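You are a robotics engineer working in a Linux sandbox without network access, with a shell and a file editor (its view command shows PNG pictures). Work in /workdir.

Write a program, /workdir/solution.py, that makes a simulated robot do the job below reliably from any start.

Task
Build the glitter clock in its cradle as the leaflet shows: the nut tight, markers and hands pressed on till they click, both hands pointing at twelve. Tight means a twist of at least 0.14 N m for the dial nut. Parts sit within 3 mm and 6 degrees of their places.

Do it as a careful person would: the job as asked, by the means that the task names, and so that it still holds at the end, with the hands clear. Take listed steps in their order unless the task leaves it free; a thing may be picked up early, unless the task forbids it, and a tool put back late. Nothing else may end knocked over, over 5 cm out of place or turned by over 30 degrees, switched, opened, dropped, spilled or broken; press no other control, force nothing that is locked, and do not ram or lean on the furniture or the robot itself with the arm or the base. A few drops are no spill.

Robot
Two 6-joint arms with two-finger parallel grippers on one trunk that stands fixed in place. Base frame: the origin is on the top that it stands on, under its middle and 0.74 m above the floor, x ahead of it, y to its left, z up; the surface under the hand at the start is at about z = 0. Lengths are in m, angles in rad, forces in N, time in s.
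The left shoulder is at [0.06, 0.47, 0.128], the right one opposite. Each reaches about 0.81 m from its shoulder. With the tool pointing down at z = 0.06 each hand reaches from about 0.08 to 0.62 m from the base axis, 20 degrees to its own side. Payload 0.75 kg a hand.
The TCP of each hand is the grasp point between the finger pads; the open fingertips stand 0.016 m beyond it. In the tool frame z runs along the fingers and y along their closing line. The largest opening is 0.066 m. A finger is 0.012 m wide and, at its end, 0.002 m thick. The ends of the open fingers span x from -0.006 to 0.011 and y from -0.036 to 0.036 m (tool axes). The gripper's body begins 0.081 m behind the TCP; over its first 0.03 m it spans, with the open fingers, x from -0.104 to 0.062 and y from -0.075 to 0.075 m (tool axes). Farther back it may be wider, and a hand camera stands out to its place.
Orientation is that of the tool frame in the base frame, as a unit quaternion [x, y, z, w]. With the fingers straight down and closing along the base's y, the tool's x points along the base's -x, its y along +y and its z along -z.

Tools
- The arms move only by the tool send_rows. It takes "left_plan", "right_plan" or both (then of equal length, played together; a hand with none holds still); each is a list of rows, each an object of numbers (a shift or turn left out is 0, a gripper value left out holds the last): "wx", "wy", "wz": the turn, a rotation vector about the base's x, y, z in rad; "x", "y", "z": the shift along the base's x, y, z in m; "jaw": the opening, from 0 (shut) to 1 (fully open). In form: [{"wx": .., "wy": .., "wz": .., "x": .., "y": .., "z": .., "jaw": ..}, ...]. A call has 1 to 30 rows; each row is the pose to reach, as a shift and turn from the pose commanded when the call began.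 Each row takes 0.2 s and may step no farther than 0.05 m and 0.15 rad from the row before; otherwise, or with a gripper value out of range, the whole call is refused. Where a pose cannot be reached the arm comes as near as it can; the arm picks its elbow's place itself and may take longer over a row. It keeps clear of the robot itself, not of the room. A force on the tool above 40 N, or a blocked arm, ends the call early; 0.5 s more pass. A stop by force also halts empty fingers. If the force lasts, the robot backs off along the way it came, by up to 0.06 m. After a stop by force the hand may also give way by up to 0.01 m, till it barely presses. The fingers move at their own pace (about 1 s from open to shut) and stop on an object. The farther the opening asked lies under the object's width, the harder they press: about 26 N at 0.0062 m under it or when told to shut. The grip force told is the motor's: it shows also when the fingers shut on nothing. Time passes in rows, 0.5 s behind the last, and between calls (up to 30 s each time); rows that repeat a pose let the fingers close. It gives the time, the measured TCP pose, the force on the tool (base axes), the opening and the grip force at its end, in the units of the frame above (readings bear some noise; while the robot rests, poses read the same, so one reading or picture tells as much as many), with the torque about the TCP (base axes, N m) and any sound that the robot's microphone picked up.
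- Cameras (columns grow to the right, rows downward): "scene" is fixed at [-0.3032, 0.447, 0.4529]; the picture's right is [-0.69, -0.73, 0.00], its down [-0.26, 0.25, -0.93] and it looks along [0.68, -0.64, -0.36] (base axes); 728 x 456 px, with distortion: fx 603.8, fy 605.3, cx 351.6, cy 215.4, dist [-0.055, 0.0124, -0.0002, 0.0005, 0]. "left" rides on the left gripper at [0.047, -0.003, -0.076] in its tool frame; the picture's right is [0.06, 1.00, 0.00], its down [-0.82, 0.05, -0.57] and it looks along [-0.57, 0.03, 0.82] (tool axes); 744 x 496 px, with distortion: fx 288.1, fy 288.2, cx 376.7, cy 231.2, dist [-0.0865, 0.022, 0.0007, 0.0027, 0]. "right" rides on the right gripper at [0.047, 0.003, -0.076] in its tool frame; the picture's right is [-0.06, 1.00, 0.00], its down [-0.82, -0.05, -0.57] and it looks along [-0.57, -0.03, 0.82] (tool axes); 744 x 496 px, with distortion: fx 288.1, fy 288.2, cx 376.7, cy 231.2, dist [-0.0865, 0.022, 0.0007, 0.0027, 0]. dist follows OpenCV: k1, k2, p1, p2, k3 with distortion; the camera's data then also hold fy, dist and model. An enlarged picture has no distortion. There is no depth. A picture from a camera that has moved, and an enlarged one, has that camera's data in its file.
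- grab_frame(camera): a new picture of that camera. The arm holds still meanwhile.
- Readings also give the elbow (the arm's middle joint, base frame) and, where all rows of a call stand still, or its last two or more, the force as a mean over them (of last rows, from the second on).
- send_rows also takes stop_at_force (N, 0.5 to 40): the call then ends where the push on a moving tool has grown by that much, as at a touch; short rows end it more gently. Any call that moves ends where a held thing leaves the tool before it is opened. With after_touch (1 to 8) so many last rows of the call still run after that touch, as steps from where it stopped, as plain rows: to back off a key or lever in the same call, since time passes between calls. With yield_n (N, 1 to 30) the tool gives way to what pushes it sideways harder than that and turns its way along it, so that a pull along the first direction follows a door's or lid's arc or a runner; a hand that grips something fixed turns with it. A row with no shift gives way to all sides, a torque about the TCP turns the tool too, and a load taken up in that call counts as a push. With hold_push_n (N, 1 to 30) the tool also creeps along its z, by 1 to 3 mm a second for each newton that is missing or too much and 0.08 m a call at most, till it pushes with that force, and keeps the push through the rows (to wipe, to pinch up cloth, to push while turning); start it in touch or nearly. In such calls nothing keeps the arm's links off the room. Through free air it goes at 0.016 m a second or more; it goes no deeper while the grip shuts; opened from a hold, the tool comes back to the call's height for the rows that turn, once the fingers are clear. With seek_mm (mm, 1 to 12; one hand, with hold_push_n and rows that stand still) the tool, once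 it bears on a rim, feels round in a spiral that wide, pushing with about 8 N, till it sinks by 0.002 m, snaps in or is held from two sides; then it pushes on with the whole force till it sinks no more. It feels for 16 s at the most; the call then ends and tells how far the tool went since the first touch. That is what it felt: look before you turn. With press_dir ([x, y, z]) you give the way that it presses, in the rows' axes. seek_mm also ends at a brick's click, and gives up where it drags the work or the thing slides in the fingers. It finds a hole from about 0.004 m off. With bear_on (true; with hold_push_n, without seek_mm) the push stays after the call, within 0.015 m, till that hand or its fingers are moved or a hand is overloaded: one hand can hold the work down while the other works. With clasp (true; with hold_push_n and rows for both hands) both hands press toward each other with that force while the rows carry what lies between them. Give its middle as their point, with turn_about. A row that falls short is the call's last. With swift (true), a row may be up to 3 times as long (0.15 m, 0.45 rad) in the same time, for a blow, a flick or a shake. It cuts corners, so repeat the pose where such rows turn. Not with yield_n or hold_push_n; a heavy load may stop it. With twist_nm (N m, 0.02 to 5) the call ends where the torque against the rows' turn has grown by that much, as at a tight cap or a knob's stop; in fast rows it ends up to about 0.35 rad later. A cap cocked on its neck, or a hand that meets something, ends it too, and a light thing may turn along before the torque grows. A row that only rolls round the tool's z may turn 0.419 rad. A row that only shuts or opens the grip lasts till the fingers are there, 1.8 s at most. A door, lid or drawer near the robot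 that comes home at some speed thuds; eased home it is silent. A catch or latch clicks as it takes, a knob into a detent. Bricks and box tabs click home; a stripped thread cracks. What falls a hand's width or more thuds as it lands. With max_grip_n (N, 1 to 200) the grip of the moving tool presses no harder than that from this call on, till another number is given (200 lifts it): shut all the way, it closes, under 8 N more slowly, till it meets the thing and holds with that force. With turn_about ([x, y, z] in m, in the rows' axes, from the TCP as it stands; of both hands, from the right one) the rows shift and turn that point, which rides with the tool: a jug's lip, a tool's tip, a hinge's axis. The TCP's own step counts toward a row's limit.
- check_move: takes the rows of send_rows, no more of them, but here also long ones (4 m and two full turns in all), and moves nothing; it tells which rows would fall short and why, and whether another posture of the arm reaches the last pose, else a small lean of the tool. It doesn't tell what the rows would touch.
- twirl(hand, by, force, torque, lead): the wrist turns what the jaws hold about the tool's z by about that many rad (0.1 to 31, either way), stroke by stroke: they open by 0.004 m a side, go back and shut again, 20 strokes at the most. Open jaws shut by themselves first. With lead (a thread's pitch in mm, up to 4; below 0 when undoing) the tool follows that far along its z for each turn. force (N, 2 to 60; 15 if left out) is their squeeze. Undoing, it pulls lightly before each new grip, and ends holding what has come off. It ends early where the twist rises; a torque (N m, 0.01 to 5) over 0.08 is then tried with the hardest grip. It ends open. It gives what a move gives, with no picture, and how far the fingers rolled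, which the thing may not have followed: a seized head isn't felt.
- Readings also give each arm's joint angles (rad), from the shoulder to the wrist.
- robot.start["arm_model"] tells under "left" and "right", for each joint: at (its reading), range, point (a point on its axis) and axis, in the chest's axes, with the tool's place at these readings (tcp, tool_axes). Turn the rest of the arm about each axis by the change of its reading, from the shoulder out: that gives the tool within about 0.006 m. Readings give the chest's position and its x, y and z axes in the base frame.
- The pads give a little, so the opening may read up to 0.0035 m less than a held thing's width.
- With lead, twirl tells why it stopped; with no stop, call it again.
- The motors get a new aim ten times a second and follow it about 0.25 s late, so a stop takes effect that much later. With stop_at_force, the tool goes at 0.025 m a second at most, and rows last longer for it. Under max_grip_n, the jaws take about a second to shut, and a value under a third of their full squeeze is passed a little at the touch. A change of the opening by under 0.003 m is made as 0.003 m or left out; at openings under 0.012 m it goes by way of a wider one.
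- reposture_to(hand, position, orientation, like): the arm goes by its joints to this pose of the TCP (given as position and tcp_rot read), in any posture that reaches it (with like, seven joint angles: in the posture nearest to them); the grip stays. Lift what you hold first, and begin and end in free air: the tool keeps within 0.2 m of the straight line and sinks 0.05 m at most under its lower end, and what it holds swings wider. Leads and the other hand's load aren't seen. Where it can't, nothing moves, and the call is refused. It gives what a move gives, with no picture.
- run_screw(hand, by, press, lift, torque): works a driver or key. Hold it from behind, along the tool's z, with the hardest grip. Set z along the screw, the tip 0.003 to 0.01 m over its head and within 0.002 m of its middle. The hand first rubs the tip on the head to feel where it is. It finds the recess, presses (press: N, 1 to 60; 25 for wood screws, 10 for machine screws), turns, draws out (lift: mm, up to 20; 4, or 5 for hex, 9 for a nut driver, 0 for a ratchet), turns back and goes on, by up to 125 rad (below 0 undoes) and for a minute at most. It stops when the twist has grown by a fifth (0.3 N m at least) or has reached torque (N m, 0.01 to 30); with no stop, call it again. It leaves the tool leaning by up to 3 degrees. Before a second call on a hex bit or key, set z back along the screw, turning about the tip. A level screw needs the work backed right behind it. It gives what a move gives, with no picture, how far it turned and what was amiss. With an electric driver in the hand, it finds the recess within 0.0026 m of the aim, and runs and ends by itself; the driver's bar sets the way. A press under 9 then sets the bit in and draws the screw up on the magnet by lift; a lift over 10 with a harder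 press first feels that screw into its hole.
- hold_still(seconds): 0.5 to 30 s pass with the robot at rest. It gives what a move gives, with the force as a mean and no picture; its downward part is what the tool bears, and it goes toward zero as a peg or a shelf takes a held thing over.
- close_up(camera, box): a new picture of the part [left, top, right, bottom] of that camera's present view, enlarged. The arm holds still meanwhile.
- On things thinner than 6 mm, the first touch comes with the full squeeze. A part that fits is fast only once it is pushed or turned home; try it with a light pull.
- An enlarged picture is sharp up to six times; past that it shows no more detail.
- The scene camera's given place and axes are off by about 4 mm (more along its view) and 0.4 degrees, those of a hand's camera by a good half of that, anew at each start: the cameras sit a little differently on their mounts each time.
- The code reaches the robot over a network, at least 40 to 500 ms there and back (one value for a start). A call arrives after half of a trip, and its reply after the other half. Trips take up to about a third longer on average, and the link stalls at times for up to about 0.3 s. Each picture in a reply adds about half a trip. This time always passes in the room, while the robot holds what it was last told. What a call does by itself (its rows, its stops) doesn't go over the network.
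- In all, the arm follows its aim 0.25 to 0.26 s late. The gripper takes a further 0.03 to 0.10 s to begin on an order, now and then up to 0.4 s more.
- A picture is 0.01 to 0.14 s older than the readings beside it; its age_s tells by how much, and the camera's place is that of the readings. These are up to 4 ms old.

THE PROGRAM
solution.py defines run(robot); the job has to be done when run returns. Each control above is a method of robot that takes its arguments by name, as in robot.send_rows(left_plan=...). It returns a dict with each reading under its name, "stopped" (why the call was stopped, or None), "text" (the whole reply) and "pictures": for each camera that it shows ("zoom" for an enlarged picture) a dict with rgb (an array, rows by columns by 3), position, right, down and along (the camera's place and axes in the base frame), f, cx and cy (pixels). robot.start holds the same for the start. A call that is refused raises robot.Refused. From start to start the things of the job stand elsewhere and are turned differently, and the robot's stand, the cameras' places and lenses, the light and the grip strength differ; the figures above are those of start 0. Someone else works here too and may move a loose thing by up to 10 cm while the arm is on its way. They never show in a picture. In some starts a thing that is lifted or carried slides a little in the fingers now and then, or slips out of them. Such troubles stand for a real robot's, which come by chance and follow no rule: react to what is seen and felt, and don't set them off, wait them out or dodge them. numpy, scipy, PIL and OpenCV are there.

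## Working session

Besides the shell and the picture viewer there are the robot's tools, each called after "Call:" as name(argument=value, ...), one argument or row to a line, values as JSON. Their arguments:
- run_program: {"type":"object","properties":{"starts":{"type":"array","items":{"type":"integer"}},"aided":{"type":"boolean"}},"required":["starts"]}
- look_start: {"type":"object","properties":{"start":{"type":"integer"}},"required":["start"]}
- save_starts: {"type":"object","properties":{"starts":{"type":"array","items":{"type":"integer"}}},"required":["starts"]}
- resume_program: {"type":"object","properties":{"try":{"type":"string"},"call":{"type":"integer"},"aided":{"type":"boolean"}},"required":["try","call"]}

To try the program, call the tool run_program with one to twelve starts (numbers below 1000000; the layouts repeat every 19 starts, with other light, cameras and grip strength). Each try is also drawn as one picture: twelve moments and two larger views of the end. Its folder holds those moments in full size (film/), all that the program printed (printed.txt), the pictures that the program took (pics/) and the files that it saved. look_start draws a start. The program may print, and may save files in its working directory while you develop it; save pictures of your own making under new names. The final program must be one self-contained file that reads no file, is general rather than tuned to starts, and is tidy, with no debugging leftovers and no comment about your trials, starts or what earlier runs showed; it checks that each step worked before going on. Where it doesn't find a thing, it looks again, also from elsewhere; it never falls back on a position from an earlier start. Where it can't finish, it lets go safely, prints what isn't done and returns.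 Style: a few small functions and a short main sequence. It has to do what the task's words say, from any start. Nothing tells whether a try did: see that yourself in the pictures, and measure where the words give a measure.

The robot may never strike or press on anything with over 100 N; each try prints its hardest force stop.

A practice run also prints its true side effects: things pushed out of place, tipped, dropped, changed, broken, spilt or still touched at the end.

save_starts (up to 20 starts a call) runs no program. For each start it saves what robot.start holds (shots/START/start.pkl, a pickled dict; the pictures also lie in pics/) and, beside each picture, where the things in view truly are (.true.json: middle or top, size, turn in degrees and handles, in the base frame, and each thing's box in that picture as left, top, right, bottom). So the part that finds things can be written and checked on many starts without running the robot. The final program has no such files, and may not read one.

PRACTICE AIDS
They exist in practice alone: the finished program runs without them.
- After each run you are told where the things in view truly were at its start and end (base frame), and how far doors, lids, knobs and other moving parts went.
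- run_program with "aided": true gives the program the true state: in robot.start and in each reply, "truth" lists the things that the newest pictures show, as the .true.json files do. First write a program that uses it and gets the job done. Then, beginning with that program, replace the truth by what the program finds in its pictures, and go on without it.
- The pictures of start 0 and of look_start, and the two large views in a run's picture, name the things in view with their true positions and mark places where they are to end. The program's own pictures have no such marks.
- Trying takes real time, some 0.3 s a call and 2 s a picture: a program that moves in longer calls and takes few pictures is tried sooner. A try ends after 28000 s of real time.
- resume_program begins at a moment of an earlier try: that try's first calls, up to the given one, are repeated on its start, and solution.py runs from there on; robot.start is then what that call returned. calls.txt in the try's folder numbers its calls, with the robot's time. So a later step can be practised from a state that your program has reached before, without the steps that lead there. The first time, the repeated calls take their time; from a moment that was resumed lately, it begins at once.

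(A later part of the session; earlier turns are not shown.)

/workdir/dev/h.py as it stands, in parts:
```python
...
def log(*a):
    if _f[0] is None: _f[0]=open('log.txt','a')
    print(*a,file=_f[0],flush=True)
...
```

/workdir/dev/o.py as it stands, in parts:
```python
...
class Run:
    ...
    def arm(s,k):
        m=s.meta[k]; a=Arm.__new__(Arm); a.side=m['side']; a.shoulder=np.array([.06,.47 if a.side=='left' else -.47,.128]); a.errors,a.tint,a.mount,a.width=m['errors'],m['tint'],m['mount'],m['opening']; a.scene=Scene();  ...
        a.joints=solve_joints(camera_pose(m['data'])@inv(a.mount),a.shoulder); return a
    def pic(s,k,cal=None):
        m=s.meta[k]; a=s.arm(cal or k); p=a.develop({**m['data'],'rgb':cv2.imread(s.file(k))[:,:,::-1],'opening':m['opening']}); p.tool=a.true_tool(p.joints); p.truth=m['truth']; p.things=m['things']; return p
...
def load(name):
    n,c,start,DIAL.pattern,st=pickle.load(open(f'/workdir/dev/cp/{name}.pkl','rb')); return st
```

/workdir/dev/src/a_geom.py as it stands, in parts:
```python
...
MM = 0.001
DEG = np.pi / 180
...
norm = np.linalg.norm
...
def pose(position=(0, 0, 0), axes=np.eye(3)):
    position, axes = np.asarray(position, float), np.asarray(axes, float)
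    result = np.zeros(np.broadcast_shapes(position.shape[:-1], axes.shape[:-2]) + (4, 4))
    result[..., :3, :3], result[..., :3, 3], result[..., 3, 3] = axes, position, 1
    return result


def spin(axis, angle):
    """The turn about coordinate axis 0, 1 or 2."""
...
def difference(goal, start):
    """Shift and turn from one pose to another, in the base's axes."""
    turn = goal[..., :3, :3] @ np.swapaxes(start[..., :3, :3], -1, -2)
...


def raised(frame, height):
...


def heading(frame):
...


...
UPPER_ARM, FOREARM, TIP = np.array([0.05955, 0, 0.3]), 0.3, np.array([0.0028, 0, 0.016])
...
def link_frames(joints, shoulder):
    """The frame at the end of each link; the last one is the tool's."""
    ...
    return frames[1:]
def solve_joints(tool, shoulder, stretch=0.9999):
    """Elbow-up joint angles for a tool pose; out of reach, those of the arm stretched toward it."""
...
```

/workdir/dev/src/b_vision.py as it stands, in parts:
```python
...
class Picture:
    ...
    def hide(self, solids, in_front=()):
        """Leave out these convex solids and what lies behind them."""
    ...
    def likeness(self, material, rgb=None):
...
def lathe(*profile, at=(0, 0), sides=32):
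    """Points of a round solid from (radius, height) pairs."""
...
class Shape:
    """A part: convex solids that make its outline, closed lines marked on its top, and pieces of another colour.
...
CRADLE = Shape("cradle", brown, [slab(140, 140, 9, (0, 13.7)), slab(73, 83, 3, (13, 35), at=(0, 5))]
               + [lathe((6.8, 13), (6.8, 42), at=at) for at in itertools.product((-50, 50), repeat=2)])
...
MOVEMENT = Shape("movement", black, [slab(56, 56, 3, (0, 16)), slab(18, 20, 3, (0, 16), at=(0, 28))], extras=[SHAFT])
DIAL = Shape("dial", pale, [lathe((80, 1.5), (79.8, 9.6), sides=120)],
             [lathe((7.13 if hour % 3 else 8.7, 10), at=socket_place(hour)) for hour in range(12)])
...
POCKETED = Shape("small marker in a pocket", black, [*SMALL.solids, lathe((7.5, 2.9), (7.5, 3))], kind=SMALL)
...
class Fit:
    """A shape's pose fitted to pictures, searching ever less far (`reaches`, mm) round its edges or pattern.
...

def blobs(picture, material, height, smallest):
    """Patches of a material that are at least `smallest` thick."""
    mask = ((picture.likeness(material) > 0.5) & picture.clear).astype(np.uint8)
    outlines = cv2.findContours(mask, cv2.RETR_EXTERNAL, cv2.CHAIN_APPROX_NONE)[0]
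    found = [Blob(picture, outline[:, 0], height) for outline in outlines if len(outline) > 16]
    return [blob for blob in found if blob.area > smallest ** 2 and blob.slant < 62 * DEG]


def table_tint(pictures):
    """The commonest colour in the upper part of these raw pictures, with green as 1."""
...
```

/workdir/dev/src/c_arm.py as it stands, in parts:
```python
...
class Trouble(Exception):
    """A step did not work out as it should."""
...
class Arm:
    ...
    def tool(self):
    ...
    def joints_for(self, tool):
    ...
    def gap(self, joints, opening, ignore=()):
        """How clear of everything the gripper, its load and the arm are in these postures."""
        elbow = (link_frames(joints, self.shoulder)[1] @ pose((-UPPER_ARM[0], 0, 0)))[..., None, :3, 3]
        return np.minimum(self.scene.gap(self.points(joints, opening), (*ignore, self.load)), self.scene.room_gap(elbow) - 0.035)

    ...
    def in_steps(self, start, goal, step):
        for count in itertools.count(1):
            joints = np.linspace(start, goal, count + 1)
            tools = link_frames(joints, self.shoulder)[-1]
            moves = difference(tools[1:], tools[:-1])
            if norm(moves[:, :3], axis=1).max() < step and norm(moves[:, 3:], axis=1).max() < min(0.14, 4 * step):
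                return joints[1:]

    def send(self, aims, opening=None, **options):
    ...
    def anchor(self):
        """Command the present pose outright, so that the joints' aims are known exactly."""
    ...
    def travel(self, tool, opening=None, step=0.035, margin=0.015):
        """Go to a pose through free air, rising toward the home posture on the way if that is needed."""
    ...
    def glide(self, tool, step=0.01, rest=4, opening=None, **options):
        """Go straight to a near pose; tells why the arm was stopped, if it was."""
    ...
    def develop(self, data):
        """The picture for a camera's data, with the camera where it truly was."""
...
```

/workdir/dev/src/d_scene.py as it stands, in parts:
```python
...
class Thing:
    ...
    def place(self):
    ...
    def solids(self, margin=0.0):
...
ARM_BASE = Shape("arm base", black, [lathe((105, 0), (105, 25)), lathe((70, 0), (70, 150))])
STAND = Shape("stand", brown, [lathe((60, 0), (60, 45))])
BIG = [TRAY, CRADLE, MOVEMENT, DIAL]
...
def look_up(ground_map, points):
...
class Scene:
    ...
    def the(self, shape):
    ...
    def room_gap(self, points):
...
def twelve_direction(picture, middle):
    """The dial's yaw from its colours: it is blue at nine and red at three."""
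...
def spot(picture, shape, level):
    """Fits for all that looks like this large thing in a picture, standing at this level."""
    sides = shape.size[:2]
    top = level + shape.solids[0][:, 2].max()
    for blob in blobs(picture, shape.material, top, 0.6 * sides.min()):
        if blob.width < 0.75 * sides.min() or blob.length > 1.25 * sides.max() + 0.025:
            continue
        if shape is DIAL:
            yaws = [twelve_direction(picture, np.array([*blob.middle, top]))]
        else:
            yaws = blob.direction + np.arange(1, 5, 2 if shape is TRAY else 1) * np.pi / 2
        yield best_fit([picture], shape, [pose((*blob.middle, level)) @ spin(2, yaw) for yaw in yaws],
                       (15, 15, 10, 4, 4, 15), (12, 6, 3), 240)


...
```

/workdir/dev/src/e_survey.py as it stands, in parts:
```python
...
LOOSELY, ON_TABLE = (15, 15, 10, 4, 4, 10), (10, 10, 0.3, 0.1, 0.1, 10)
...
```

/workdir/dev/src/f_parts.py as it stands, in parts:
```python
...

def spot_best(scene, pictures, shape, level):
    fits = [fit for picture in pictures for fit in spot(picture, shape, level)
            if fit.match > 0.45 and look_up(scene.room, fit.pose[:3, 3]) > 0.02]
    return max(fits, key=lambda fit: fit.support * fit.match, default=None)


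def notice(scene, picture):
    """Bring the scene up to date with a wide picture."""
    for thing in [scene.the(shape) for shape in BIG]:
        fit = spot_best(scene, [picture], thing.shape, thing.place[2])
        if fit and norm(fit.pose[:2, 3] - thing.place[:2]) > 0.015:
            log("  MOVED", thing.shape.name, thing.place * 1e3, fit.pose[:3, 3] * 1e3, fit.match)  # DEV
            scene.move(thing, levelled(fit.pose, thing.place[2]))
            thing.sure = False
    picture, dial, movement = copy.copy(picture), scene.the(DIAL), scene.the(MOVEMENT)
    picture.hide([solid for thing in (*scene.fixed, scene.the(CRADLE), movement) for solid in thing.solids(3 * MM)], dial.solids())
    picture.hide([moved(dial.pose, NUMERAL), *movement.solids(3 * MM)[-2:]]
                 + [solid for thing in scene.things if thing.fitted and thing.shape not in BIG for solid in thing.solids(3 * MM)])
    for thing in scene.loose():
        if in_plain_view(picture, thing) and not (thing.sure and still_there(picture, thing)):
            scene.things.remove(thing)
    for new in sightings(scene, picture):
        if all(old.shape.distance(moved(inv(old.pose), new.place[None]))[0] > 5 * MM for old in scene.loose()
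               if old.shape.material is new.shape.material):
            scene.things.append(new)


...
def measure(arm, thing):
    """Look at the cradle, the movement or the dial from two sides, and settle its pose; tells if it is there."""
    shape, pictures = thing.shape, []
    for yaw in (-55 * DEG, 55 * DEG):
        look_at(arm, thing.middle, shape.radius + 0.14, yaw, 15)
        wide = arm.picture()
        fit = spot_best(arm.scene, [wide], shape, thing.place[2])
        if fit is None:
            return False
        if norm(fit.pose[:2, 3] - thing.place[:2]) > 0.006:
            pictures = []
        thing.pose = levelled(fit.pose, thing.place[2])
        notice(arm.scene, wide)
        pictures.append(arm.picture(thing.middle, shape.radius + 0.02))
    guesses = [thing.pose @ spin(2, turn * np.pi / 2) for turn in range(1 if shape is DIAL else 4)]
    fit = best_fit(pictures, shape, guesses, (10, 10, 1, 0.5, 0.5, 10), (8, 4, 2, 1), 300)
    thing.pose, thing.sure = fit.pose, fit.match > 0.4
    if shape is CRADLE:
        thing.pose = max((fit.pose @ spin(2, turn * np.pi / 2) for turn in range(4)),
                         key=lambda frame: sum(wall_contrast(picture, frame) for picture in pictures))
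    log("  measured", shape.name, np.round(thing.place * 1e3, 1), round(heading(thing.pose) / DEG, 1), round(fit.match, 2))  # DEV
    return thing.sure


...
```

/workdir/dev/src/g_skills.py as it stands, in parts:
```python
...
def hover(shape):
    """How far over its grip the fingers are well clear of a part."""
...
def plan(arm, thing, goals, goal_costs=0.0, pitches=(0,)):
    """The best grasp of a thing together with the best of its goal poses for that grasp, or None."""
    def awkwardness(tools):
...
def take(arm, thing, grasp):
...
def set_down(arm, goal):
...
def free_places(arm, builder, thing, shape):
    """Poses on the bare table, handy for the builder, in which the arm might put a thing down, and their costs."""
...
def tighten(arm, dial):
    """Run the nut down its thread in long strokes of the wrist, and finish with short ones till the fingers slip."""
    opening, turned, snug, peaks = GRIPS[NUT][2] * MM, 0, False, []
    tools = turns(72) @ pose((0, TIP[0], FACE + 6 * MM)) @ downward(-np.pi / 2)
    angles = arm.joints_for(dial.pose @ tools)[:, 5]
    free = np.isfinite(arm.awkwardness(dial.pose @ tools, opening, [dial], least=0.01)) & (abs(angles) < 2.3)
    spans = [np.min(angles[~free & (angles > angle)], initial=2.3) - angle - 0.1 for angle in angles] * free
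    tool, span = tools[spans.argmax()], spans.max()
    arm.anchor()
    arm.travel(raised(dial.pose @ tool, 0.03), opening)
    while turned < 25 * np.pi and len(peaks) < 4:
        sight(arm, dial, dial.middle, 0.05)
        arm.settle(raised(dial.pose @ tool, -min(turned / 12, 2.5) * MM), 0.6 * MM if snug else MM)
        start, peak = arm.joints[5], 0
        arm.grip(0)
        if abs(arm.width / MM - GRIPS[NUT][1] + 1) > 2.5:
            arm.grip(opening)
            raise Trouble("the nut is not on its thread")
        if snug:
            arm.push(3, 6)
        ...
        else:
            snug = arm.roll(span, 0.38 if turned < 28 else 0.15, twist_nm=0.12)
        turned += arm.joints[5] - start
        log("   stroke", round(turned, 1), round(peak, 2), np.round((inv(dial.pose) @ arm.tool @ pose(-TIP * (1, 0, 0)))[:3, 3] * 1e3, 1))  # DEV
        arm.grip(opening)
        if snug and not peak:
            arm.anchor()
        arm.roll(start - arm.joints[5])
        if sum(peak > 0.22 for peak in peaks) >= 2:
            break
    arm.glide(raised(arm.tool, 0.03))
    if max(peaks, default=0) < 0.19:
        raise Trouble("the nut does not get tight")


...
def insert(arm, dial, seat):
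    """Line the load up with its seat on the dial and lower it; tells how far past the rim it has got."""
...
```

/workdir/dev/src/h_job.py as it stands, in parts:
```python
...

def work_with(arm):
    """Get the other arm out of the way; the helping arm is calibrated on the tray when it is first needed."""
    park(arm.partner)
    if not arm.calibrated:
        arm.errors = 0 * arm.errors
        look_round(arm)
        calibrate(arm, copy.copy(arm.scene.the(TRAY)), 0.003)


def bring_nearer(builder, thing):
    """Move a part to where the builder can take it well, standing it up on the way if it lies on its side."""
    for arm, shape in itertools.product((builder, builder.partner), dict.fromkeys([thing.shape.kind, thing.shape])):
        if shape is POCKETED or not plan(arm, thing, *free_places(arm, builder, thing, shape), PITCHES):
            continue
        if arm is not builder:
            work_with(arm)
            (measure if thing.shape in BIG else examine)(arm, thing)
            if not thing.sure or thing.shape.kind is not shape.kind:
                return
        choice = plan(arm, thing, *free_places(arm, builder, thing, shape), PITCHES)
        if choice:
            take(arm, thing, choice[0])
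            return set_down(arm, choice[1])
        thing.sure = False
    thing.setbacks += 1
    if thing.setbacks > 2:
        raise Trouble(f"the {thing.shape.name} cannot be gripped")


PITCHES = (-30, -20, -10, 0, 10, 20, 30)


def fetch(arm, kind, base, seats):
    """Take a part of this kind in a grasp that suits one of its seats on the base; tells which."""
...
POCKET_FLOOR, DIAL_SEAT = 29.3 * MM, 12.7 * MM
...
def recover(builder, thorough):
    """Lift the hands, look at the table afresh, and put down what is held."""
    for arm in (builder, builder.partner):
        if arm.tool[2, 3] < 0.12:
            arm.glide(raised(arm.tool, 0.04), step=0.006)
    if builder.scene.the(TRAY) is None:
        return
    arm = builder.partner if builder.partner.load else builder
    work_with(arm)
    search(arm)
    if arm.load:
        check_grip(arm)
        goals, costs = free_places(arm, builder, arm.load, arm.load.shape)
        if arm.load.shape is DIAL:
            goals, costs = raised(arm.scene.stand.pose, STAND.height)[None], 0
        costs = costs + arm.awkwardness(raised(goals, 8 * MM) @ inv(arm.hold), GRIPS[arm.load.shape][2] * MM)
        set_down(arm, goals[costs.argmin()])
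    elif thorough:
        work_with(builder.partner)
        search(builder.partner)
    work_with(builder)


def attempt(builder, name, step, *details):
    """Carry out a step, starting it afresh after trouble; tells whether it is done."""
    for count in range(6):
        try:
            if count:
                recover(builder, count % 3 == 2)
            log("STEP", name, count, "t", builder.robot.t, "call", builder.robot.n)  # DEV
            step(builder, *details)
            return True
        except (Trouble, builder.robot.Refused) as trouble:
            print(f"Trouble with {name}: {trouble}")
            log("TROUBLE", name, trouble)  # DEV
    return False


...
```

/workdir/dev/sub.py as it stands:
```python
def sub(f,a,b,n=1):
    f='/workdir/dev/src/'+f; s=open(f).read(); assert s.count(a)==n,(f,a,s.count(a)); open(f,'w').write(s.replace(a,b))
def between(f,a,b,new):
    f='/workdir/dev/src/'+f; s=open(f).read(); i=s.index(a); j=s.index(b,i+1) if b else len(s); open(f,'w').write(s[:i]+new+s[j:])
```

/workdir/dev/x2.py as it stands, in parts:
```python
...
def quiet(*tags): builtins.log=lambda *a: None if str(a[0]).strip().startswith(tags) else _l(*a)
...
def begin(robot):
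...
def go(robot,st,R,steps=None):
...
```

View /tmp/m1.png

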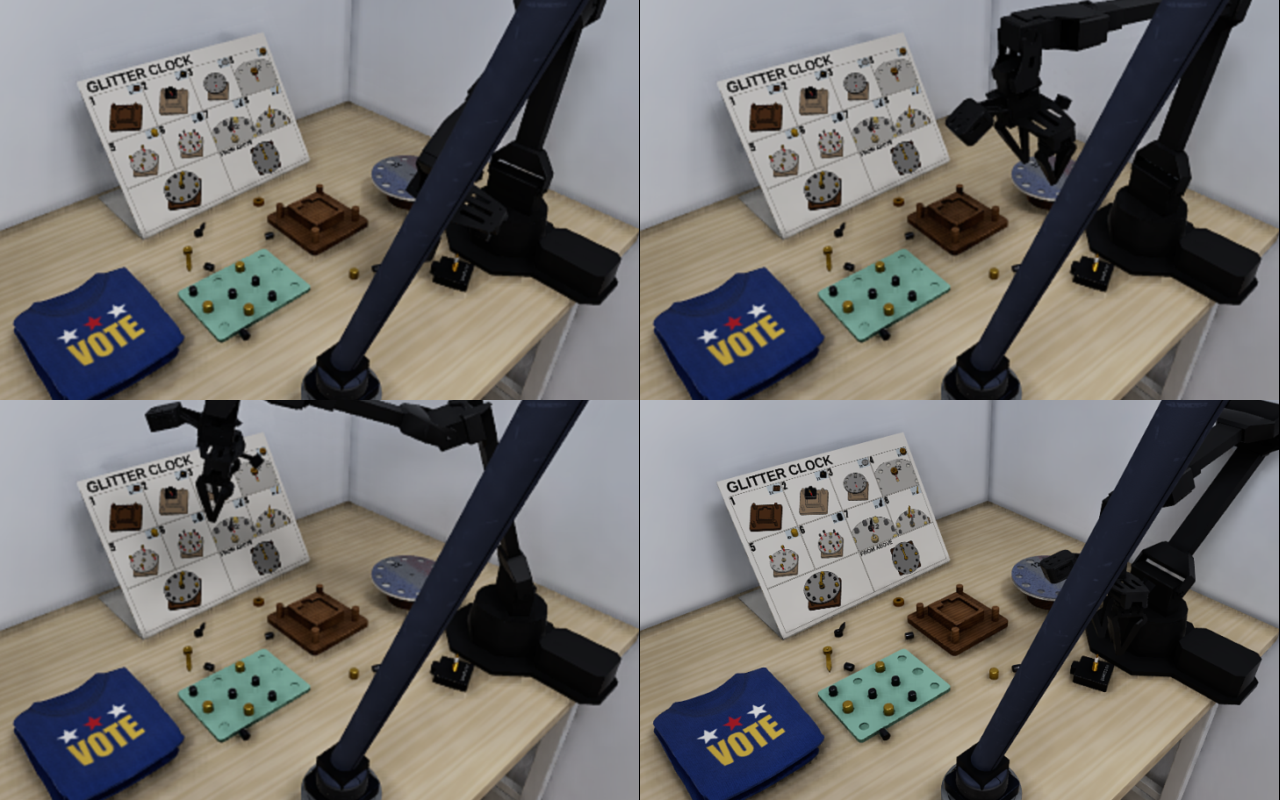

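```bash
cd /workdir; cat > solution.py <<'E'
import sys; sys.path.insert(0,'/workdir/dev')
from x2 import *
def run(robot):
    r=robot.start
    print(r['text'][:900])
    j=solve_joints(pose(r['right_position'],Rotation.from_quat(r['right_tcp_rot']).as_matrix())@pose(TIP),np.array([.06,-.47,.128]))
    print(j.round(3).tolist(), (link_frames(j,np.array([.06,-.47,.128]))[1]@pose((-UPPER_ARM[0],0,0)))[:3,3].round(4).tolist())
E
```

```text
(no output)
```

Call:
resume_program(
  try="041_start3",
  call=53,
  aided=true,
)

```text
start 3: the program ran to its end; ended at 95 s after 0 calls; force stops 0; side effects: none; picture: runs/042_start3/film.png
truly, at the start (base frame, m): clock cradle middle [0.318, -0.244, 0.021], turned -90.0 degrees; clock movement middle [0.063, -0.315, 0.024], turned -67.0 degrees; glitter clock dial middle [0.263, -0.446, 0.05], turned -98.0 degrees; dial nut middle [0.447, -0.2, 0.005], turned -179.0 degrees; small hour marker middle [0.181, 0.022, 0.007], turned 83.0 degrees; small hour marker middle [0.257, -0.01, 0.012], turned -91.0 degrees; large hour marker middle [0.258, 0.035, 0.012], turned -91.0 degrees; small hour marker middle [0.341, -0.019, 0.007], turned 115.0 degrees; small hour marker middle [0.212, -0.054, 0.012], turned -91.0 degrees; large hour marker middle [0.168, -0.192, 0.008], turned 9.0 degrees; small hour marker middle [0.153, -0.231, 0.007], turned 65.0 degrees; small hour marker middle [0.257, -0.055, 0.012], turned -91.0 degrees; large hour marker middle [0.302, -0.055, 0.012], turned -91.0 degrees; small hour marker middle [0.303, 0.035, 0.012], turned -91.0 degrees; small hour marker middle [0.343, -0.148, 0.007], turned -113.0 degrees; large hour marker middle [0.212, -0.009, 0.012],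 turned -91.0 degrees
truly, at the end (base frame, m): clock cradle middle [0.318, -0.244, 0.021], turned -90.0 degrees; clock movement middle [0.063, -0.315, 0.024], turned -67.0 degrees; glitter clock dial middle [0.263, -0.446, 0.05], turned -98.0 degrees; dial nut middle [0.447, -0.2, 0.005], turned -179.0 degrees; small hour marker middle [0.181, 0.022, 0.007], turned 83.0 degrees; small hour marker middle [0.257, -0.01, 0.012], turned -91.0 degrees; large hour marker middle [0.258, 0.035, 0.012], turned -91.0 degrees; small hour marker middle [0.341, -0.019, 0.007], turned 115.0 degrees; small hour marker middle [0.212, -0.054, 0.012], turned -91.0 degrees; large hour marker middle [0.168, -0.192, 0.008], turned 9.0 degrees; small hour marker middle [0.153, -0.231, 0.007], turned 65.0 degrees; small hour marker middle [0.257, -0.055, 0.012], turned -91.0 degrees; large hour marker middle [0.302, -0.055, 0.012], turned -91.0 degrees; small hour marker middle [0.303, 0.035, 0.012], turned -91.0 degrees; small hour marker middle [0.343, -0.148, 0.007], turned -113.0 degrees; large hour marker middle [0.212, -0.009, 0.012], turned -91.0 degrees
t: 94.9
left_position: [0.3219, 0.4488, 0.2652]
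left_tcp_rot: [0.042, 0.999, -0.009, 0.0]
left_ft_force: [-0.4, -0.1, 0.5]
left_torque: [0.02, -0.01, -0.02]
left_width: 0.066
left_grip_force: 0.0
left_joint angles: [0.068, -0.312, 0.0, 1.773, 0.017, 1.681, -0.014]
left_elbow: [0.0249, 0.4719, 0.432]
right_position: [0.0428, -0.3084, 0.0953]
right_tcp_rot: [-0.454, 0.883, 0.118, -0.029]
right_ft_force: [2.7, -2.0, -4.6]
right_torque: [0.08, 0.05, -0.04]
right_width: 0.066
right_grip_force: 0.0
right_joint angles: [1.454, -0.731, 0.0, 2.649, 0.206, 1.068, 0.417]
right_elbow: [0.0421, -0.6249, 0.3909]
right joints allow a turn about the tool's z of: [2.618, -3.491]
the right upper arm leant on something, up to 89 N
chest position: [-0.0002, -0.0001, 0.128]
chest axes: [[1.0, -0.0001, 0.0], [0.0001, 1.0, 0.0], [0.0, 0.0, 1.0]]
hardest press of base, trunk or arm so far: 81 N
stops so far: 1

[1.456, -0.731, 1.078, 0.205, 1.067, 0.422] [0.0371, -0.6691, 0.3513]
```

```bash
cd /workdir/dev; export OMP_NUM_THREADS=1; grep -n "" /workdir/runs/041_start3/log.txt | sed -n 44,70p | cut -c1-160; python3 - <<'E'
from o import *
r=Run('041_start3'); st=load('041_start3_s00'); R=st['R']; sc=R.scene
print(R.errors.round(3))
for k in range(19,30):
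    p=r.pic(k); j=p.joints
    el=(link_frames(j,R.shoulder)[1]@pose((-UPPER_ARM[0],0,0)))[:3,3]
    print(k,j.round(2),el.round(3),sc.room_gap(el[None]).round(3), p.tool[:3,3].round(3))
for y in np.arange(-0.72,-0.6,0.02): print(round(y,2),[round(float(look_up(sc.room,np.array([x,y,0]))),3) for x in(-0.1,-0.05,0,0.05,0.1,0.2,0.3,0.4)])
E
```

```text
44:  cpu 11.8
45:CHECKPOINT s00 call 39 t 73.2
46:STEP the movement 0 t 73.2 call 39
47:  pic 19 call 42 t 79.4
48:  pic 20 call 43 t 79.4
49:  pic 21 call 45 t 84.5
50:  pic 22 call 46 t 84.5
51:  measured cradle [311.7 -241.4   0.5] -89.5 0.77
52:  pic 23 call 48 t 89.0
53:  pic 24 call 49 t 89.0
54:  pic 25 call 51 t 91.2
55:  pic 26 call 52 t 91.2
56:  measured movement [ 52.6 -315.9   0.4] -67.0 0.64
57:  plan movement right 1.6 0.6
58:  [53 send_rows] stopped in row 11 (right hand): the arm was blocked (upper arm on something outside); the commanded pose is now the measured one []
59:TROUBLE the movement the right arm was stopped on its way: stopped in row 11 (right hand): the arm was blocked (upper arm on something outside); the commande
60:  [54 send_rows] stopped in row 7 (right hand): the arm was blocked (upper arm on something outside); the commanded pose is now the measured one []
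61:  pic 27 call 56 t 101.5
62:  pic 28 call 58 t 103.7
63:  pic 29 call 60 t 106.8
64:  pic 30 call 62 t 109.2
65:  pic 31 call 64 t 111.7
66:  pic 32 call 66 t 114.8
67:  pic 33 call 68 t 117.0
68:  pic 34 call 70 t 119.3
69:STEP the movement 1 t 119.3 call 70
70:  pic 35 call 72 t 125.8
[ 0.    -0.    -0.     0.003 -0.    -0.    -0.001  0.001  0.021  0.021 -0.033 -0.003 -0.     0.003  0.006 -0.001 -0.003  0.004 -0.     0.001  0.   ]
19 [0.66 0.04 0.27 0.33 1.54 0.87] [ 0.07  -0.462  0.428] 0.235 [ 0.249 -0.23   0.141]
20 [0.66 0.04 0.27 0.33 1.54 0.87] [ 0.07  -0.462  0.428] 0.235 [ 0.249 -0.23   0.141]
21 [ 0.81  0.08  0.22 -0.37  1.6  -0.81] [ 0.075 -0.454  0.427] 0.24 [ 0.321 -0.305  0.147]
22 [ 0.81  0.07  0.22 -0.37  1.6  -0.81] [ 0.075 -0.454  0.427] 0.24 [ 0.321 -0.305  0.147]
23 [ 1.4  -0.15  0.79  0.13  1.58  0.25] [ 0.053 -0.515  0.425] 0.18 [ 0.048 -0.346  0.09 ]
24 [ 1.4  -0.15  0.79  0.13  1.58  0.25] [ 0.053 -0.515  0.425] 0.18 [ 0.048 -0.346  0.09 ]
25 [ 1.6  -0.17  0.81 -0.05  1.56  0.  ] [ 0.062 -0.52   0.424] 0.175 [ 0.064 -0.355  0.084]
26 [ 1.6  -0.17  0.81 -0.06  1.55  0.  ] [ 0.062 -0.52   0.424] 0.175 [ 0.064 -0.355  0.084]
27 [-0.05 -0.16 -0.   -0.02  1.69  0.04] [ 0.013 -0.468  0.424] 0.225 [ 0.369 -0.485  0.264]
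28 [-0.04 -0.2   0.24 -0.02  1.73  0.04] [ 0.001 -0.468  0.422] 0.225 [ 0.308 -0.481  0.211]
29 [ 0.82 -0.18  0.22 -0.02  1.73  0.03] [ 0.024 -0.509  0.423] 0.185 [ 0.234 -0.285  0.212]
-0.72 [-0.03, -0.03, -0.03, -0.03, -0.03, -0.03, -0.03, -0.03]
-0.7 [-0.01, -0.01, -0.01, -0.01, -0.01, -0.01, -0.01, -0.01]
-0.68 [0.015, 0.015, 0.015, 0.015, 0.015, 0.015, 0.015, 0.015]
-0.66 [0.035, 0.035, 0.035, 0.035, 0.035, 0.035, 0.035, 0.035]
-0.64 [0.055, 0.055, 0.055, 0.055, 0.055, 0.055, 0.055, 0.055]
-0.62 [0.075, 0.075, 0.075, 0.075, 0.075, 0.075, 0.075, 0.075]
```

```bash
cd /workdir/dev; export OMP_NUM_THREADS=1; grep -n "" /workdir/runs/041_start2/log.txt | sed -n 38,75p | cut -c1-160; python3 o.py 041_start2 3 520 3 4 5 23 24 25
```

```text
38:  pic 18 call 38 t 65.8
39:  view [  0.2   0.3   0.4  -1.5   0.5  -0.2] 0.7
40:   adjust [  0.6   0.4   1.0   0.5   0.9   0.7   0.6   0.5   0.7   0.5]
41:  discovered cradle [307.0 -233.8   3.3  -1.8 -10.7 -1816.6] 0.81
42:  discovered movement [110.1 -328.8  -2.5 -12.2   3.0 1983.6] 0.74
43:  discovered tray [267.2 -45.7  -0.3   3.4  -8.4 3118.1] 0.97
44:  cpu 11.5
45:CHECKPOINT s00 call 39 t 76.3
46:STEP the movement 0 t 76.3 call 39
47:  pic 19 call 42 t 82.3
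48:  pic 20 call 43 t 82.3
49:  pic 21 call 45 t 88.0
50:  pic 22 call 46 t 88.0
51:  measured cradle [307.1 -233.1   0.1] 165.8 0.79
52:  pic 23 call 48 t 92.4
53:TROUBLE the movement the movement cannot be made out
54:  pic 24 call 51 t 100.6
55:  pic 25 call 53 t 103.0
56:  pic 26 call 55 t 106.3
57:  pic 27 call 57 t 109.0
58:  pic 28 call 59 t 111.7
59:  pic 29 call 61 t 115.0
60:  pic 30 call 63 t 117.5
61:  pic 31 call 65 t 120.0
62:STEP the movement 1 t 120.0 call 65
63:  pic 32 call 67 t 126.8
64:TROUBLE the movement the movement cannot be made out
65:  pic 33 call 70 t 135.1
66:  pic 34 call 72 t 137.6
67:  pic 35 call 74 t 140.8
68:  pic 36 call 76 t 143.5
69:  pic 37 call 78 t 146.2
70:  pic 38 call 80 t 149.3
71:  pic 39 call 82 t 151.8
72:  pic 40 call 84 t 154.2
73:  pic 41 call 87 t 163.8
74:  pic 42 call 89 t 166.3
75:  pic 43 call 91 t 169.2
```

View /tmp/m1.png

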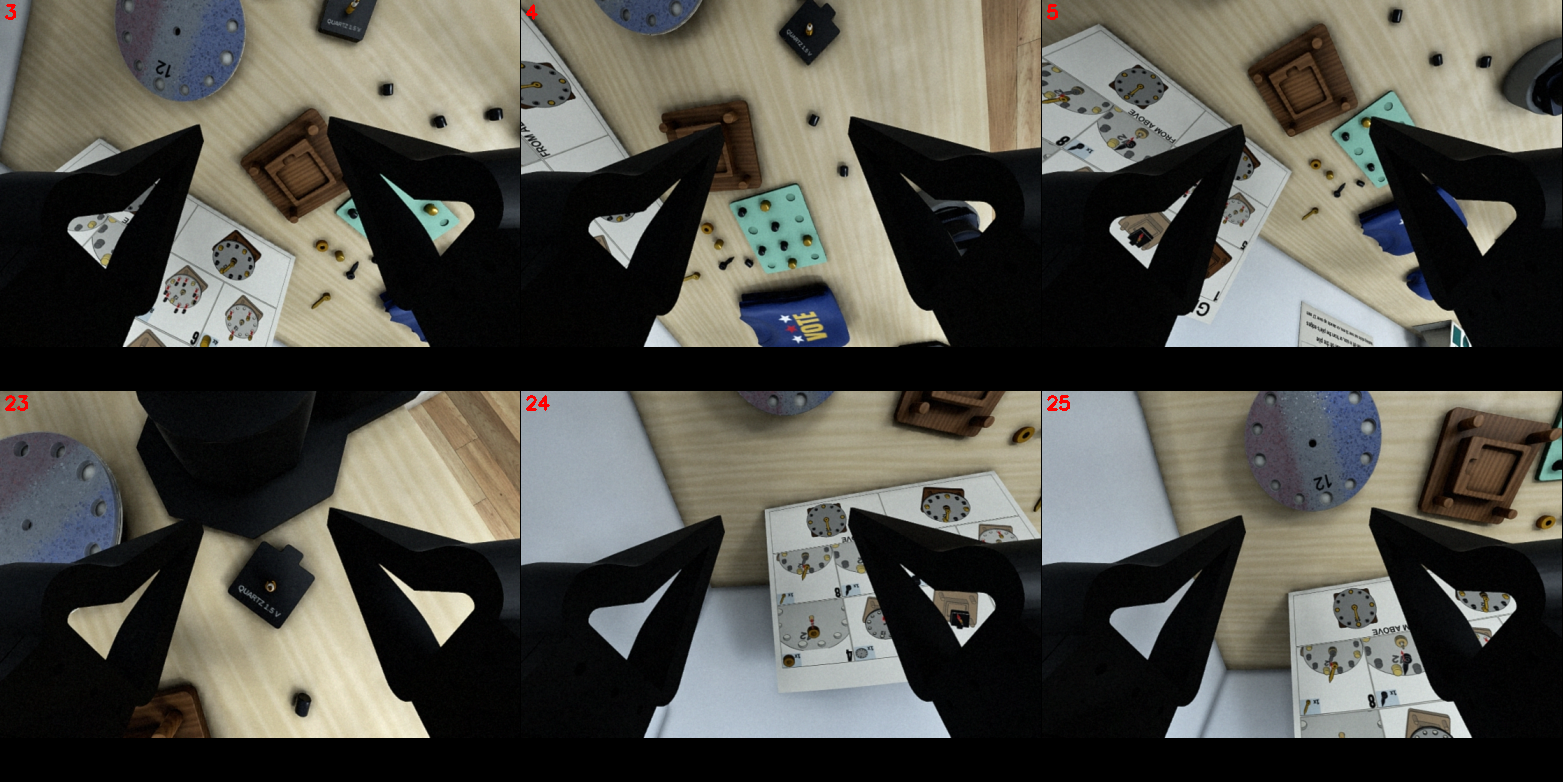

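```bash
cd /workdir/runs; for d in *; do n=$(ls $d/pics 2>/dev/null | grep -c png); echo -n "$d:$n$( [ -f $d/meta.pkl ] && echo m) "; done; echo; ls /workdir/dev; grep -n "" 041_start1/log.txt | sed -n 1,24p | cut -c1-150
```

```text
002_start1:3 003_start0:6 004_start0:13 005_start0:34 006_start0:39 007_start0:63 007_start1:63 007_start11:63 007_start2:63 007_start8:63 008_start0:13 009_start1:56 010_start1:51 011_start0:82 011_start13:70 011_start16:84 011_start3:84 011_start5:6 011_start9:78 012_start0:20 012_start3:21 013_start0:25m 013_start3:25m 014_start0:15m 015_start0:0 016_start0:3 016_start101:3 016_start202:3 016_start303:3 017_start0:33m 018_start0:31m 019_start0:140m 019_start1:208m 019_start15:89m 020_start0:33m 021_start0:8m 022_start0:8m 023_start0:0 024_start0:1 025_start0:8m 026_start0:0 027_start0:18m 028_start0:16m 029_start0:19m 030_start0:22m 031_start0:26m 032_start0:11m 033_start0:8m 034_start0:10m 035_start0:17 036_start0:33m 037_start0:18m 038_start0:49m 039_start0:8m 040_start0:94m 041_start1:75m 041_start2:88m 041_start3:110m 041_start4:72m 042_start3:0 
__pycache__
ba_dial.py
cp
d1.py
dl.py
fd.py
h.py
mont.py
mv.py
o.py
reg.py
s.sh
src
sub.py
sum.txt
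t1.py
t10.py
t11.py
t12.py
t2.py
t20.py
t21.py
t22.py
t23.py
t24.py
t25.py
t3.py
t30.py
t31.py
t32.py
t33.py
t34.py
t35.py
t4.py
t5.py
t6.py
t7.py
t8.py
t9.py
tpl.npy
vw.py
x1.py
x2.py
1:STEP finding the parts 0 t 0.0 call 0
2:  pic 1 call 3 t 7.6
3:  pic 2 call 5 t 10.1
4:  pic 3 call 7 t 13.6
5:  pic 4 call 9 t 16.3
6:  pic 5 call 11 t 19.0
7:  pic 6 call 13 t 22.2
8:  pic 7 call 15 t 24.8
9:  pic 8 call 17 t 27.5
10:TROUBLE finding the parts the dial is not to be seen
11:STEP finding the parts 1 t 27.5 call 17
12:  pic 9 call 20 t 34.1
13:  pic 10 call 22 t 36.6
14:  pic 11 call 24 t 39.8
15:  pic 12 call 26 t 42.5
16:  pic 13 call 28 t 45.2
17:  pic 14 call 30 t 48.4
18:  pic 15 call 32 t 50.9
19:  pic 16 call 34 t 53.4
20:  discovered dial [351.9 -431.7  44.1   6.6 -27.4 -1531.8] 0.62
21:  pic 17 call 37 t 60.4
22:  view [-10.1   4.0  -1.5  37.2 -13.3 -41.8] 0.74
23:   adjust [  0.1]
24:  pic 18 call 39 t 63.5
```

```bash
cd /workdir/dev; cat > /tmp/e1.py <<'E'
import sys; sys.path.insert(0,'/workdir/dev')
from sub import *
# bounded stepping
sub('c_arm.py','''        for count in itertools.count(1):
            joints = np.linspace(start, goal, count + 1)
            tools = link_frames(joints, self.shoulder)[-1]
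            moves = difference(tools[1:], tools[:-1])
            if norm(moves[:, :3], axis=1).max() < step and norm(moves[:, 3:], axis=1).max() < min(0.14, 4 * step):
                return joints[1:]
''','''        """Postures from one to another, so close together that the tool moves no more than a step between them."""
        tools = link_frames(np.linspace(start, goal, 11), self.shoulder)[-1]
        moves = difference(tools[1:], tools[:-1])
        count = max(norm(moves[:, :3], axis=1).max() / step, norm(moves[:, 3:], axis=1).max() / min(0.14, 4 * step))
        return np.linspace(start, goal, int(10 * count) + 2)[1:]
''')
sub('c_arm.py','self.scene.room_gap(elbow) - 0.035)','self.scene.room_gap(elbow) - 0.06)')
# tighten
sub('g_skills.py','''    free = np.isfinite(arm.awkwardness(dial.pose @ tools, opening, [dial], least=0.01)) & (abs(angles) < 2.3)
''','''    clock = [thing for thing in arm.scene.things if thing.fitted]
    free = np.isfinite(arm.awkwardness(dial.pose @ tools, opening, clock, least=0.01)) & (abs(angles) < 2.3)
''')
sub('g_skills.py','''    arm.anchor()
    arm.travel(raised(dial.pose @ tool, 0.03), opening)
    while turned < 25 * np.pi and len(peaks) < 4:
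''','''    if span < 0.8:
        raise Trouble("there is no room to turn the nut")
    arm.anchor()
    arm.travel(raised(dial.pose @ tool, 0.03), opening)
    for _ in range(int(60 / span) + 10):
''')
sub('g_skills.py','''        if sum(peak > 0.22 for peak in peaks) >= 2:''','''        if sum(peak > 0.22 for peak in peaks) >= 2 or len(peaks) >= 4:''')
# blobs
sub('b_vision.py','''def blobs(picture, material, height, smallest):
    """Patches of a material that are at least `smallest` thick."""
    mask = ((picture.likeness(material) > 0.5) & picture.clear).astype(np.uint8)
    outlines = cv2.findContours(mask, cv2.RETR_EXTERNAL, cv2.CHAIN_APPROX_NONE)[0]
''','''def blobs(picture, material, height, smallest, neck=1):
    """Patches of a material that are at least `smallest` across, parted where less than `neck` pixels join them."""
    mask = ((picture.likeness(material) > 0.5) & picture.clear).astype(np.uint8)
    cv2.drawContours(mask, cv2.findContours(mask, cv2.RETR_EXTERNAL, cv2.CHAIN_APPROX_NONE)[0], -1, 1, cv2.FILLED)
    mask = cv2.morphologyEx(mask, cv2.MORPH_OPEN, cv2.getStructuringElement(cv2.MORPH_ELLIPSE, (neck, neck)))
    outlines = cv2.findContours(mask, cv2.RETR_EXTERNAL, cv2.CHAIN_APPROX_NONE)[0]
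''')
sub('d_scene.py','''    for blob in blobs(picture, shape.material, top, 0.6 * sides.min()):''','''    for blob in blobs(picture, shape.material, top, 0.6 * sides.min(), 9):''')
sub('d_scene.py','''            yaws = [twelve_direction(picture, np.array([*blob.middle, top]))]
''','''            blob.middle = cv2.minEnclosingCircle(blob.edge / np.float32(MM))[0] * np.array(MM)
            yaws = twelve_direction(picture, np.array([*blob.middle, top])) + np.array([0, -12, 12]) * DEG
''')
sub('d_scene.py','''STAND = Shape("stand", brown, [lathe((60, 0), (60, 45))])''','''STAND = Shape("stand", brown, [lathe((45, 0), (45, 45))])''')
sub('f_parts.py','''def spot_best(scene, pictures, shape, level):
    fits = [fit''','''def spot_best(scene, pictures, shape, level):
    if shape is MOVEMENT:
        pictures = [copy.copy(picture) for picture in pictures]
        for picture in pictures:
            picture.hide([solid for thing in (*scene.fixed, scene.the(DIAL)) for solid in thing.solids()])
    fits = [fit''')
sub('f_parts.py','''        if fit and norm(fit.pose[:2, 3] - thing.place[:2]) > 0.015:''','''        if fit and norm(fit.pose[:2, 3] - thing.place[:2]) > 0.015 + 0.3 * max(0.7 - fit.match, 0):''')
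sub('f_parts.py','''        fit = spot_best(arm.scene, [wide], shape, thing.place[2])
        if fit is None:
            return False
''','''        fit = spot_best(arm.scene, [wide], shape, thing.place[2]) or Fit([wide], shape, thing.pose, LOOSELY, (8, 5, 3))
        if fit.match < 0.45:
            return False
''')
sub('h_job.py','''PITCHES = (-30, -20, -10, 0, 10, 20, 30)


''','')
sub('h_job.py','''def work_with(arm):''','''PITCHES = (-30, -20, -10, 0, 10, 20, 30)


def work_with(arm):''')
sub('h_job.py','''        if shape is POCKETED or not plan(arm, thing, *free_places(arm, builder, thing, shape), PITCHES):
            continue
        if arm is not builder:
            work_with(arm)
            (measure if thing.shape in BIG else examine)(arm, thing)
            if not thing.sure or thing.shape.kind is not shape.kind:
                return
        choice = plan(arm, thing, *free_places(arm, builder, thing, shape), PITCHES)
        if choice:
            take(arm, thing, choice[0])
            return set_down(arm, choice[1])
        thing.sure = False
''','''        choice = shape is not POCKETED and plan(arm, thing, *free_places(arm, builder, thing, shape), PITCHES)
        if choice and arm is not builder:
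            work_with(arm)
            (measure if thing.shape in BIG else examine)(arm, thing)
            if not thing.sure or thing.shape.kind is not shape.kind:
                return
            choice, thing.sure = plan(arm, thing, *free_places(arm, builder, thing, shape), PITCHES), False
        if choice:
            take(arm, thing, choice[0])
            return set_down(arm, choice[1])
''')
sub('h_job.py','''        except (Trouble, builder.robot.Refused) as trouble:
            print(f"Trouble with {name}: {trouble}")
''','''        except (Trouble, ValueError, cv2.error, builder.robot.Refused) as trouble:
            print(f"Trouble with {name}: {trouble}")
            isinstance(trouble, Trouble) or log(__import__("traceback").format_exc())  # DEV
''')
E
python3 /tmp/e1.py; export OMP_NUM_THREADS=1; python3 - <<'E'
from o import *
import time
for name,ks,cal in(('041_start1',range(1,9),None),('041_start1',range(9,17),None),('041_start2',range(1,9),None),('041_start3',range(1,9),None),('041_start4',range(1,9),None)):
    r=Run(name); DIAL.pattern=None
    ps=[r.pic(k) for k in ks]; tint=table_tint([p.data for p in ps]); a=r.arm(ks[0]); a.tint=tint; a.errors=a.errors*0
    ps=[a.develop(p.data) for p in ps]
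    print(name,[x['yaw'] for x in ps[-1].truth if 'dial' in x['name'] and 'nut' not in x['name']],[[ (tuple((f.pose[:2,3]*1e3).round().astype(int).tolist()),round(heading(f.pose)/DEG),round(float(f.match),2)) for f in spot(p,DIAL,0.045)] for p in ps])
r=Run('041_start2'); st=load('041_start2_s00'); sc=st['R'].scene
for k in (23,24,25,26,27,28,32):
    f=spot_best(sc,[r.pic(k)],MOVEMENT,0); print(k,f and ((f.pose[:3,3]*1e3).round(1),heading(f.pose)/DEG,f.match))
r=Run('041_start3'); st=load('041_start3_s00'); R=st['R']; sc=R.scene
for k in (23,25):
    f=spot_best(sc,[r.pic(k)],MOVEMENT,0); print(k,f and ((f.pose[:3,3]*1e3).round(1),heading(f.pose)/DEG,f.match))
mv=sc.the(MOVEMENT); cr=sc.the(CRADLE); cr.pose=pose((0.3117,-0.2414,0))@spin(2,-89.5*DEG)
for pit in ((-10,0,10),(0,),(-10,),(10,),(-20,),(20,)):
  c=plan(R,mv,cr.pose@pose([(0,0,POCKET_FLOOR)]),pitches=pit)
  if c:
    for h in(0,hover(MOVEMENT)):
        j=R.joints_for(raised(mv.pose@c[0],h)); el=(link_frames(j,R.shoulder)[1]@pose((-UPPER_ARM[0],0,0)))[:3,3]; print(pit,j.round(2),el.round(3))
E
```

```text
Traceback (most recent call last):
  File "<stdin>", line 7, in <module>
AttributeError: 'Picture' object has no attribute 'truth'
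```

```bash
cd /workdir/dev; export OMP_NUM_THREADS=1; cat > /tmp/t1.py <<'E'
import sys; sys.path.insert(0,'/workdir/dev')
from o import *
import time
for name,ks,cal in(('041_start1',range(1,9),None),('041_start1',range(9,17),None),('041_start2',range(1,9),None),('041_start3',range(1,9),None),('041_start4',range(1,9),None)):
    r=Run(name); DIAL.pattern=None
    ps=[r.pic(k) for k in ks]; tint=table_tint([p.data for p in ps]); a=r.arm(ks[0]); a.tint=tint; a.errors=a.errors*0
    ps=[a.develop(p.data) for p in ps]
    print(name,[[ (tuple((f.pose[:2,3]*1e3).round().astype(int).tolist()),round(heading(f.pose)/DEG),round(float(f.match),2)) for f in spot(p,DIAL,0.045)] for p in ps])
r=Run('041_start2'); st=load('041_start2_s00'); sc=st['R'].scene
for k in (23,24,25,26,27,28,32):
    f=spot_best(sc,[r.pic(k)],MOVEMENT,0); print(k,f and ((f.pose[:3,3]*1e3).round(1),heading(f.pose)/DEG,f.match))
r=Run('041_start3'); st=load('041_start3_s00'); R=st['R']; sc=R.scene
for k in (23,25):
    f=spot_best(sc,[r.pic(k)],MOVEMENT,0); print(k,f and ((f.pose[:3,3]*1e3).round(1),heading(f.pose)/DEG,f.match))
mv=sc.the(MOVEMENT); cr=sc.the(CRADLE); cr.pose=pose((0.3117,-0.2414,0))@spin(2,-89.5*DEG)
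for pit in ((-10,0,10),(0,),(-10,),(10,),(-20,),(20,)):
  c=plan(R,mv,cr.pose@pose([(0,0,POCKET_FLOOR)]),pitches=pit)
  if c:
    for h in(0,hover(MOVEMENT)):
        j=R.joints_for(raised(mv.pose@c[0],h)); el=(link_frames(j,R.shoulder)[1]@pose((-UPPER_ARM[0],0,0)))[:3,3]; print(pit,j.round(2),el.round(3))
E
python3 /tmp/t1.py
```

```text
041_start1 [[((349, -442), -90, 0.71)], [((347, -432), -90, 0.76)], [], [((373, -391), -90, 0.78)], [((382, -411), -91, 0.69)], [], [], []]
041_start1 [[((356, -442), -91, 0.59)], [((352, -432), -88, 0.62)], [], [], [((344, 252), -160, 0.15)], [], [], []]
041_start2 [[], [((263, -444), -81, 0.74)], [], [((304, 133), 163, 0.12), ((438, -373), -85, 0.2)], [], [], [], []]
041_start3 [[], [((267, -453), -99, 0.78)], [((268, -446), -100, 0.63)], [], [], [], [], []]
041_start4 [[((419, -426), -83, 0.71)], [], [], [], [((436, -417), -83, 0.69)], [], [], []]
23 (array([ 110.1, -328.7,    0.5]), np.float64(113.51928765849875), np.float64(0.7323325047914164))
24 None
25 None
26 None
27 (array([ 110.4, -328.3,   -2. ]), np.float64(113.75702698397873), np.float64(0.7180383831671042))
28 None
32 (array([ 110.1, -328.9,    0.4]), np.float64(113.48713631441301), np.float64(0.7182430521497452))
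23 (array([  52.7, -316.1,    0.5]), np.float64(-66.98570504631128), np.float64(0.7384455102423819))
25 (array([  52.7, -316.1,    0.5]), np.float64(-67.06142270009084), np.float64(0.5665978701303235))
  plan movement right 2.4 0.8
(-10, 0, 10) [ 1.39 -0.34  1.11  0.16  0.89  0.9 ] [ 0.043 -0.567  0.411]
(-10, 0, 10) [ 1.39 -0.51  0.99  0.14  1.17  0.96] [ 0.034 -0.613  0.391]
  plan movement right inf inf
  plan movement right 2.4 0.8
(-10,) [ 1.39 -0.34  1.11  0.16  0.89  0.9 ] [ 0.043 -0.567  0.411]
(-10,) [ 1.39 -0.51  0.99  0.14  1.17  0.96] [ 0.034 -0.613  0.391]
  plan movement right 5.9 2.0
(10,) [ 1.42 -0.35  1.11  0.17  0.89 -2.21] [ 0.045 -0.572  0.41 ]
(10,) [ 1.42 -0.52  0.99  0.14  1.18 -2.15] [ 0.038 -0.617  0.388]
  plan movement right 4.3 2.1
(-20,) [ 1.24 -0.22  1.05  0.28  0.98  0.67] [ 0.039 -0.531  0.421]
(-20,) [ 1.24 -0.39  0.95  0.25  1.25  0.76] [ 0.022 -0.579  0.405]
  plan movement right 9.1 4.1
(20,) [ 1.26 -0.24  1.06  0.29  0.98 -2.45] [ 0.038 -0.537  0.42 ]
(20,) [ 1.26 -0.41  0.95  0.25  1.25 -2.36] [ 0.023 -0.584  0.403]
```

```bash
cd /workdir/dev; cat > /tmp/e1.py <<'E'
import sys; sys.path.insert(0,'/workdir/dev')
from sub import *
sub('h_job.py','''        if arm.tool[2, 3] < 0.12:
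            arm.glide(raised(arm.tool, 0.04), step=0.006)
''','''        if arm.tool[2, 3] < 0.12:
            lifted = pose(np.outer((0.04, 0.03, 0.02, 0.01, 0), (0, 0, 1))) @ arm.tool
            arm.glide(lifted[arm.gap(arm.joints_for(lifted), arm.width).argmax()], step=0.006)
''')
E
python3 /tmp/e1.py; cat > /workdir/solution.py <<'E'
import sys; sys.path.insert(0,'/workdir/dev')
from x2 import *
quiet('settle')
def run(robot):
    robot,st,R,L=begin(robot)
    go(robot,st,R)
E
```

```text
(no output)
```

Call:
resume_program(
  try="041_start1",
  call=196,
  aided=true,
)

```text
start 1: the program ran to its end; ended at 2493 s after 1080 calls; force stops 2, the hardest at 44 N; side effects: none; picture: runs/043_start1/film.png
truly, at the start (base frame, m): clock cradle middle [0.411, -0.211, 0.021], turned -12.0 degrees; clock movement middle [0.146, -0.276, 0.024], turned 57.0 degrees; glitter clock dial middle [0.349, -0.424, 0.05], turned -95.0 degrees; dial nut middle [0.481, -0.083, 0.005], turned 160.0 degrees; small hour marker middle [0.172, 0.055, 0.007], turned -145.0 degrees; small hour marker middle [0.308, 0.034, 0.012], turned -90.0 degrees; large hour marker middle [0.308, 0.079, 0.012], turned -90.0 degrees; small hour marker middle [0.353, 0.034, 0.012], turned -90.0 degrees; small hour marker middle [0.124, -0.111, 0.007], turned 24.0 degrees; large hour marker middle [0.273, -0.123, 0.008], turned -121.0 degrees; small hour marker middle [0.237, -0.162, 0.007], turned -11.0 degrees; small hour marker middle [0.299, -0.043, 0.013], turned 29.0 degrees; large hour marker middle [0.353, -0.011, 0.012], turned -90.0 degrees; small hour marker middle [0.4, 0.065, 0.007], turned 91.0 degrees; small hour marker middle [0.406, -0.09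, 0.007], turned 102.0 degrees; large hour marker middle [0.263, 0.034, 0.012], turned -90.0 degrees
truly, at the end (base frame, m): clock cradle middle [0.401, -0.214, 0.021], turned -23.0 degrees; clock movement middle [0.403, -0.209, 0.053], turned -23.0 degrees; glitter clock dial middle [0.401, -0.214, 0.047], turned -23.0 degrees; dial nut middle [0.401, -0.214, 0.056], turned 5.0 degrees; small hour marker middle [0.409, -0.28, 0.055], turned -106.0 degrees; small hour marker middle [0.44, -0.267, 0.055], turned -68.0 degrees; large hour marker middle [0.34, -0.188, 0.055], turned -82.0 degrees; small hour marker middle [0.335, -0.222, 0.055], turned -23.0 degrees; small hour marker middle [0.467, -0.206, 0.055], turned -56.0 degrees; large hour marker middle [0.427, -0.154, 0.055], turned 164.0 degrees; small hour marker middle [0.454, -0.175, 0.055], turned -157.0 degrees; small hour marker middle [0.362, -0.161, 0.055], turned -157.0 degrees; large hour marker middle [0.375, -0.275, 0.055], turned -48.0 degrees; small hour marker middle [0.393, -0.149, 0.055], turned 89.0 degrees; small hour marker middle [0.348, -0.253, 0.055], turned 88.0 degrees; large hour marker middle [0.462, -0.24, 0.055], turned -167.0 degrees
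Trouble with the minute hand: no minute hand is to be seen
Trouble with the minute hand: the right arm was stopped on its way: stopped in row 3 (right hand): the force on the tool passed its limit at 40 N (the readings are from after the stop); the commanded pose is now the measured one
```

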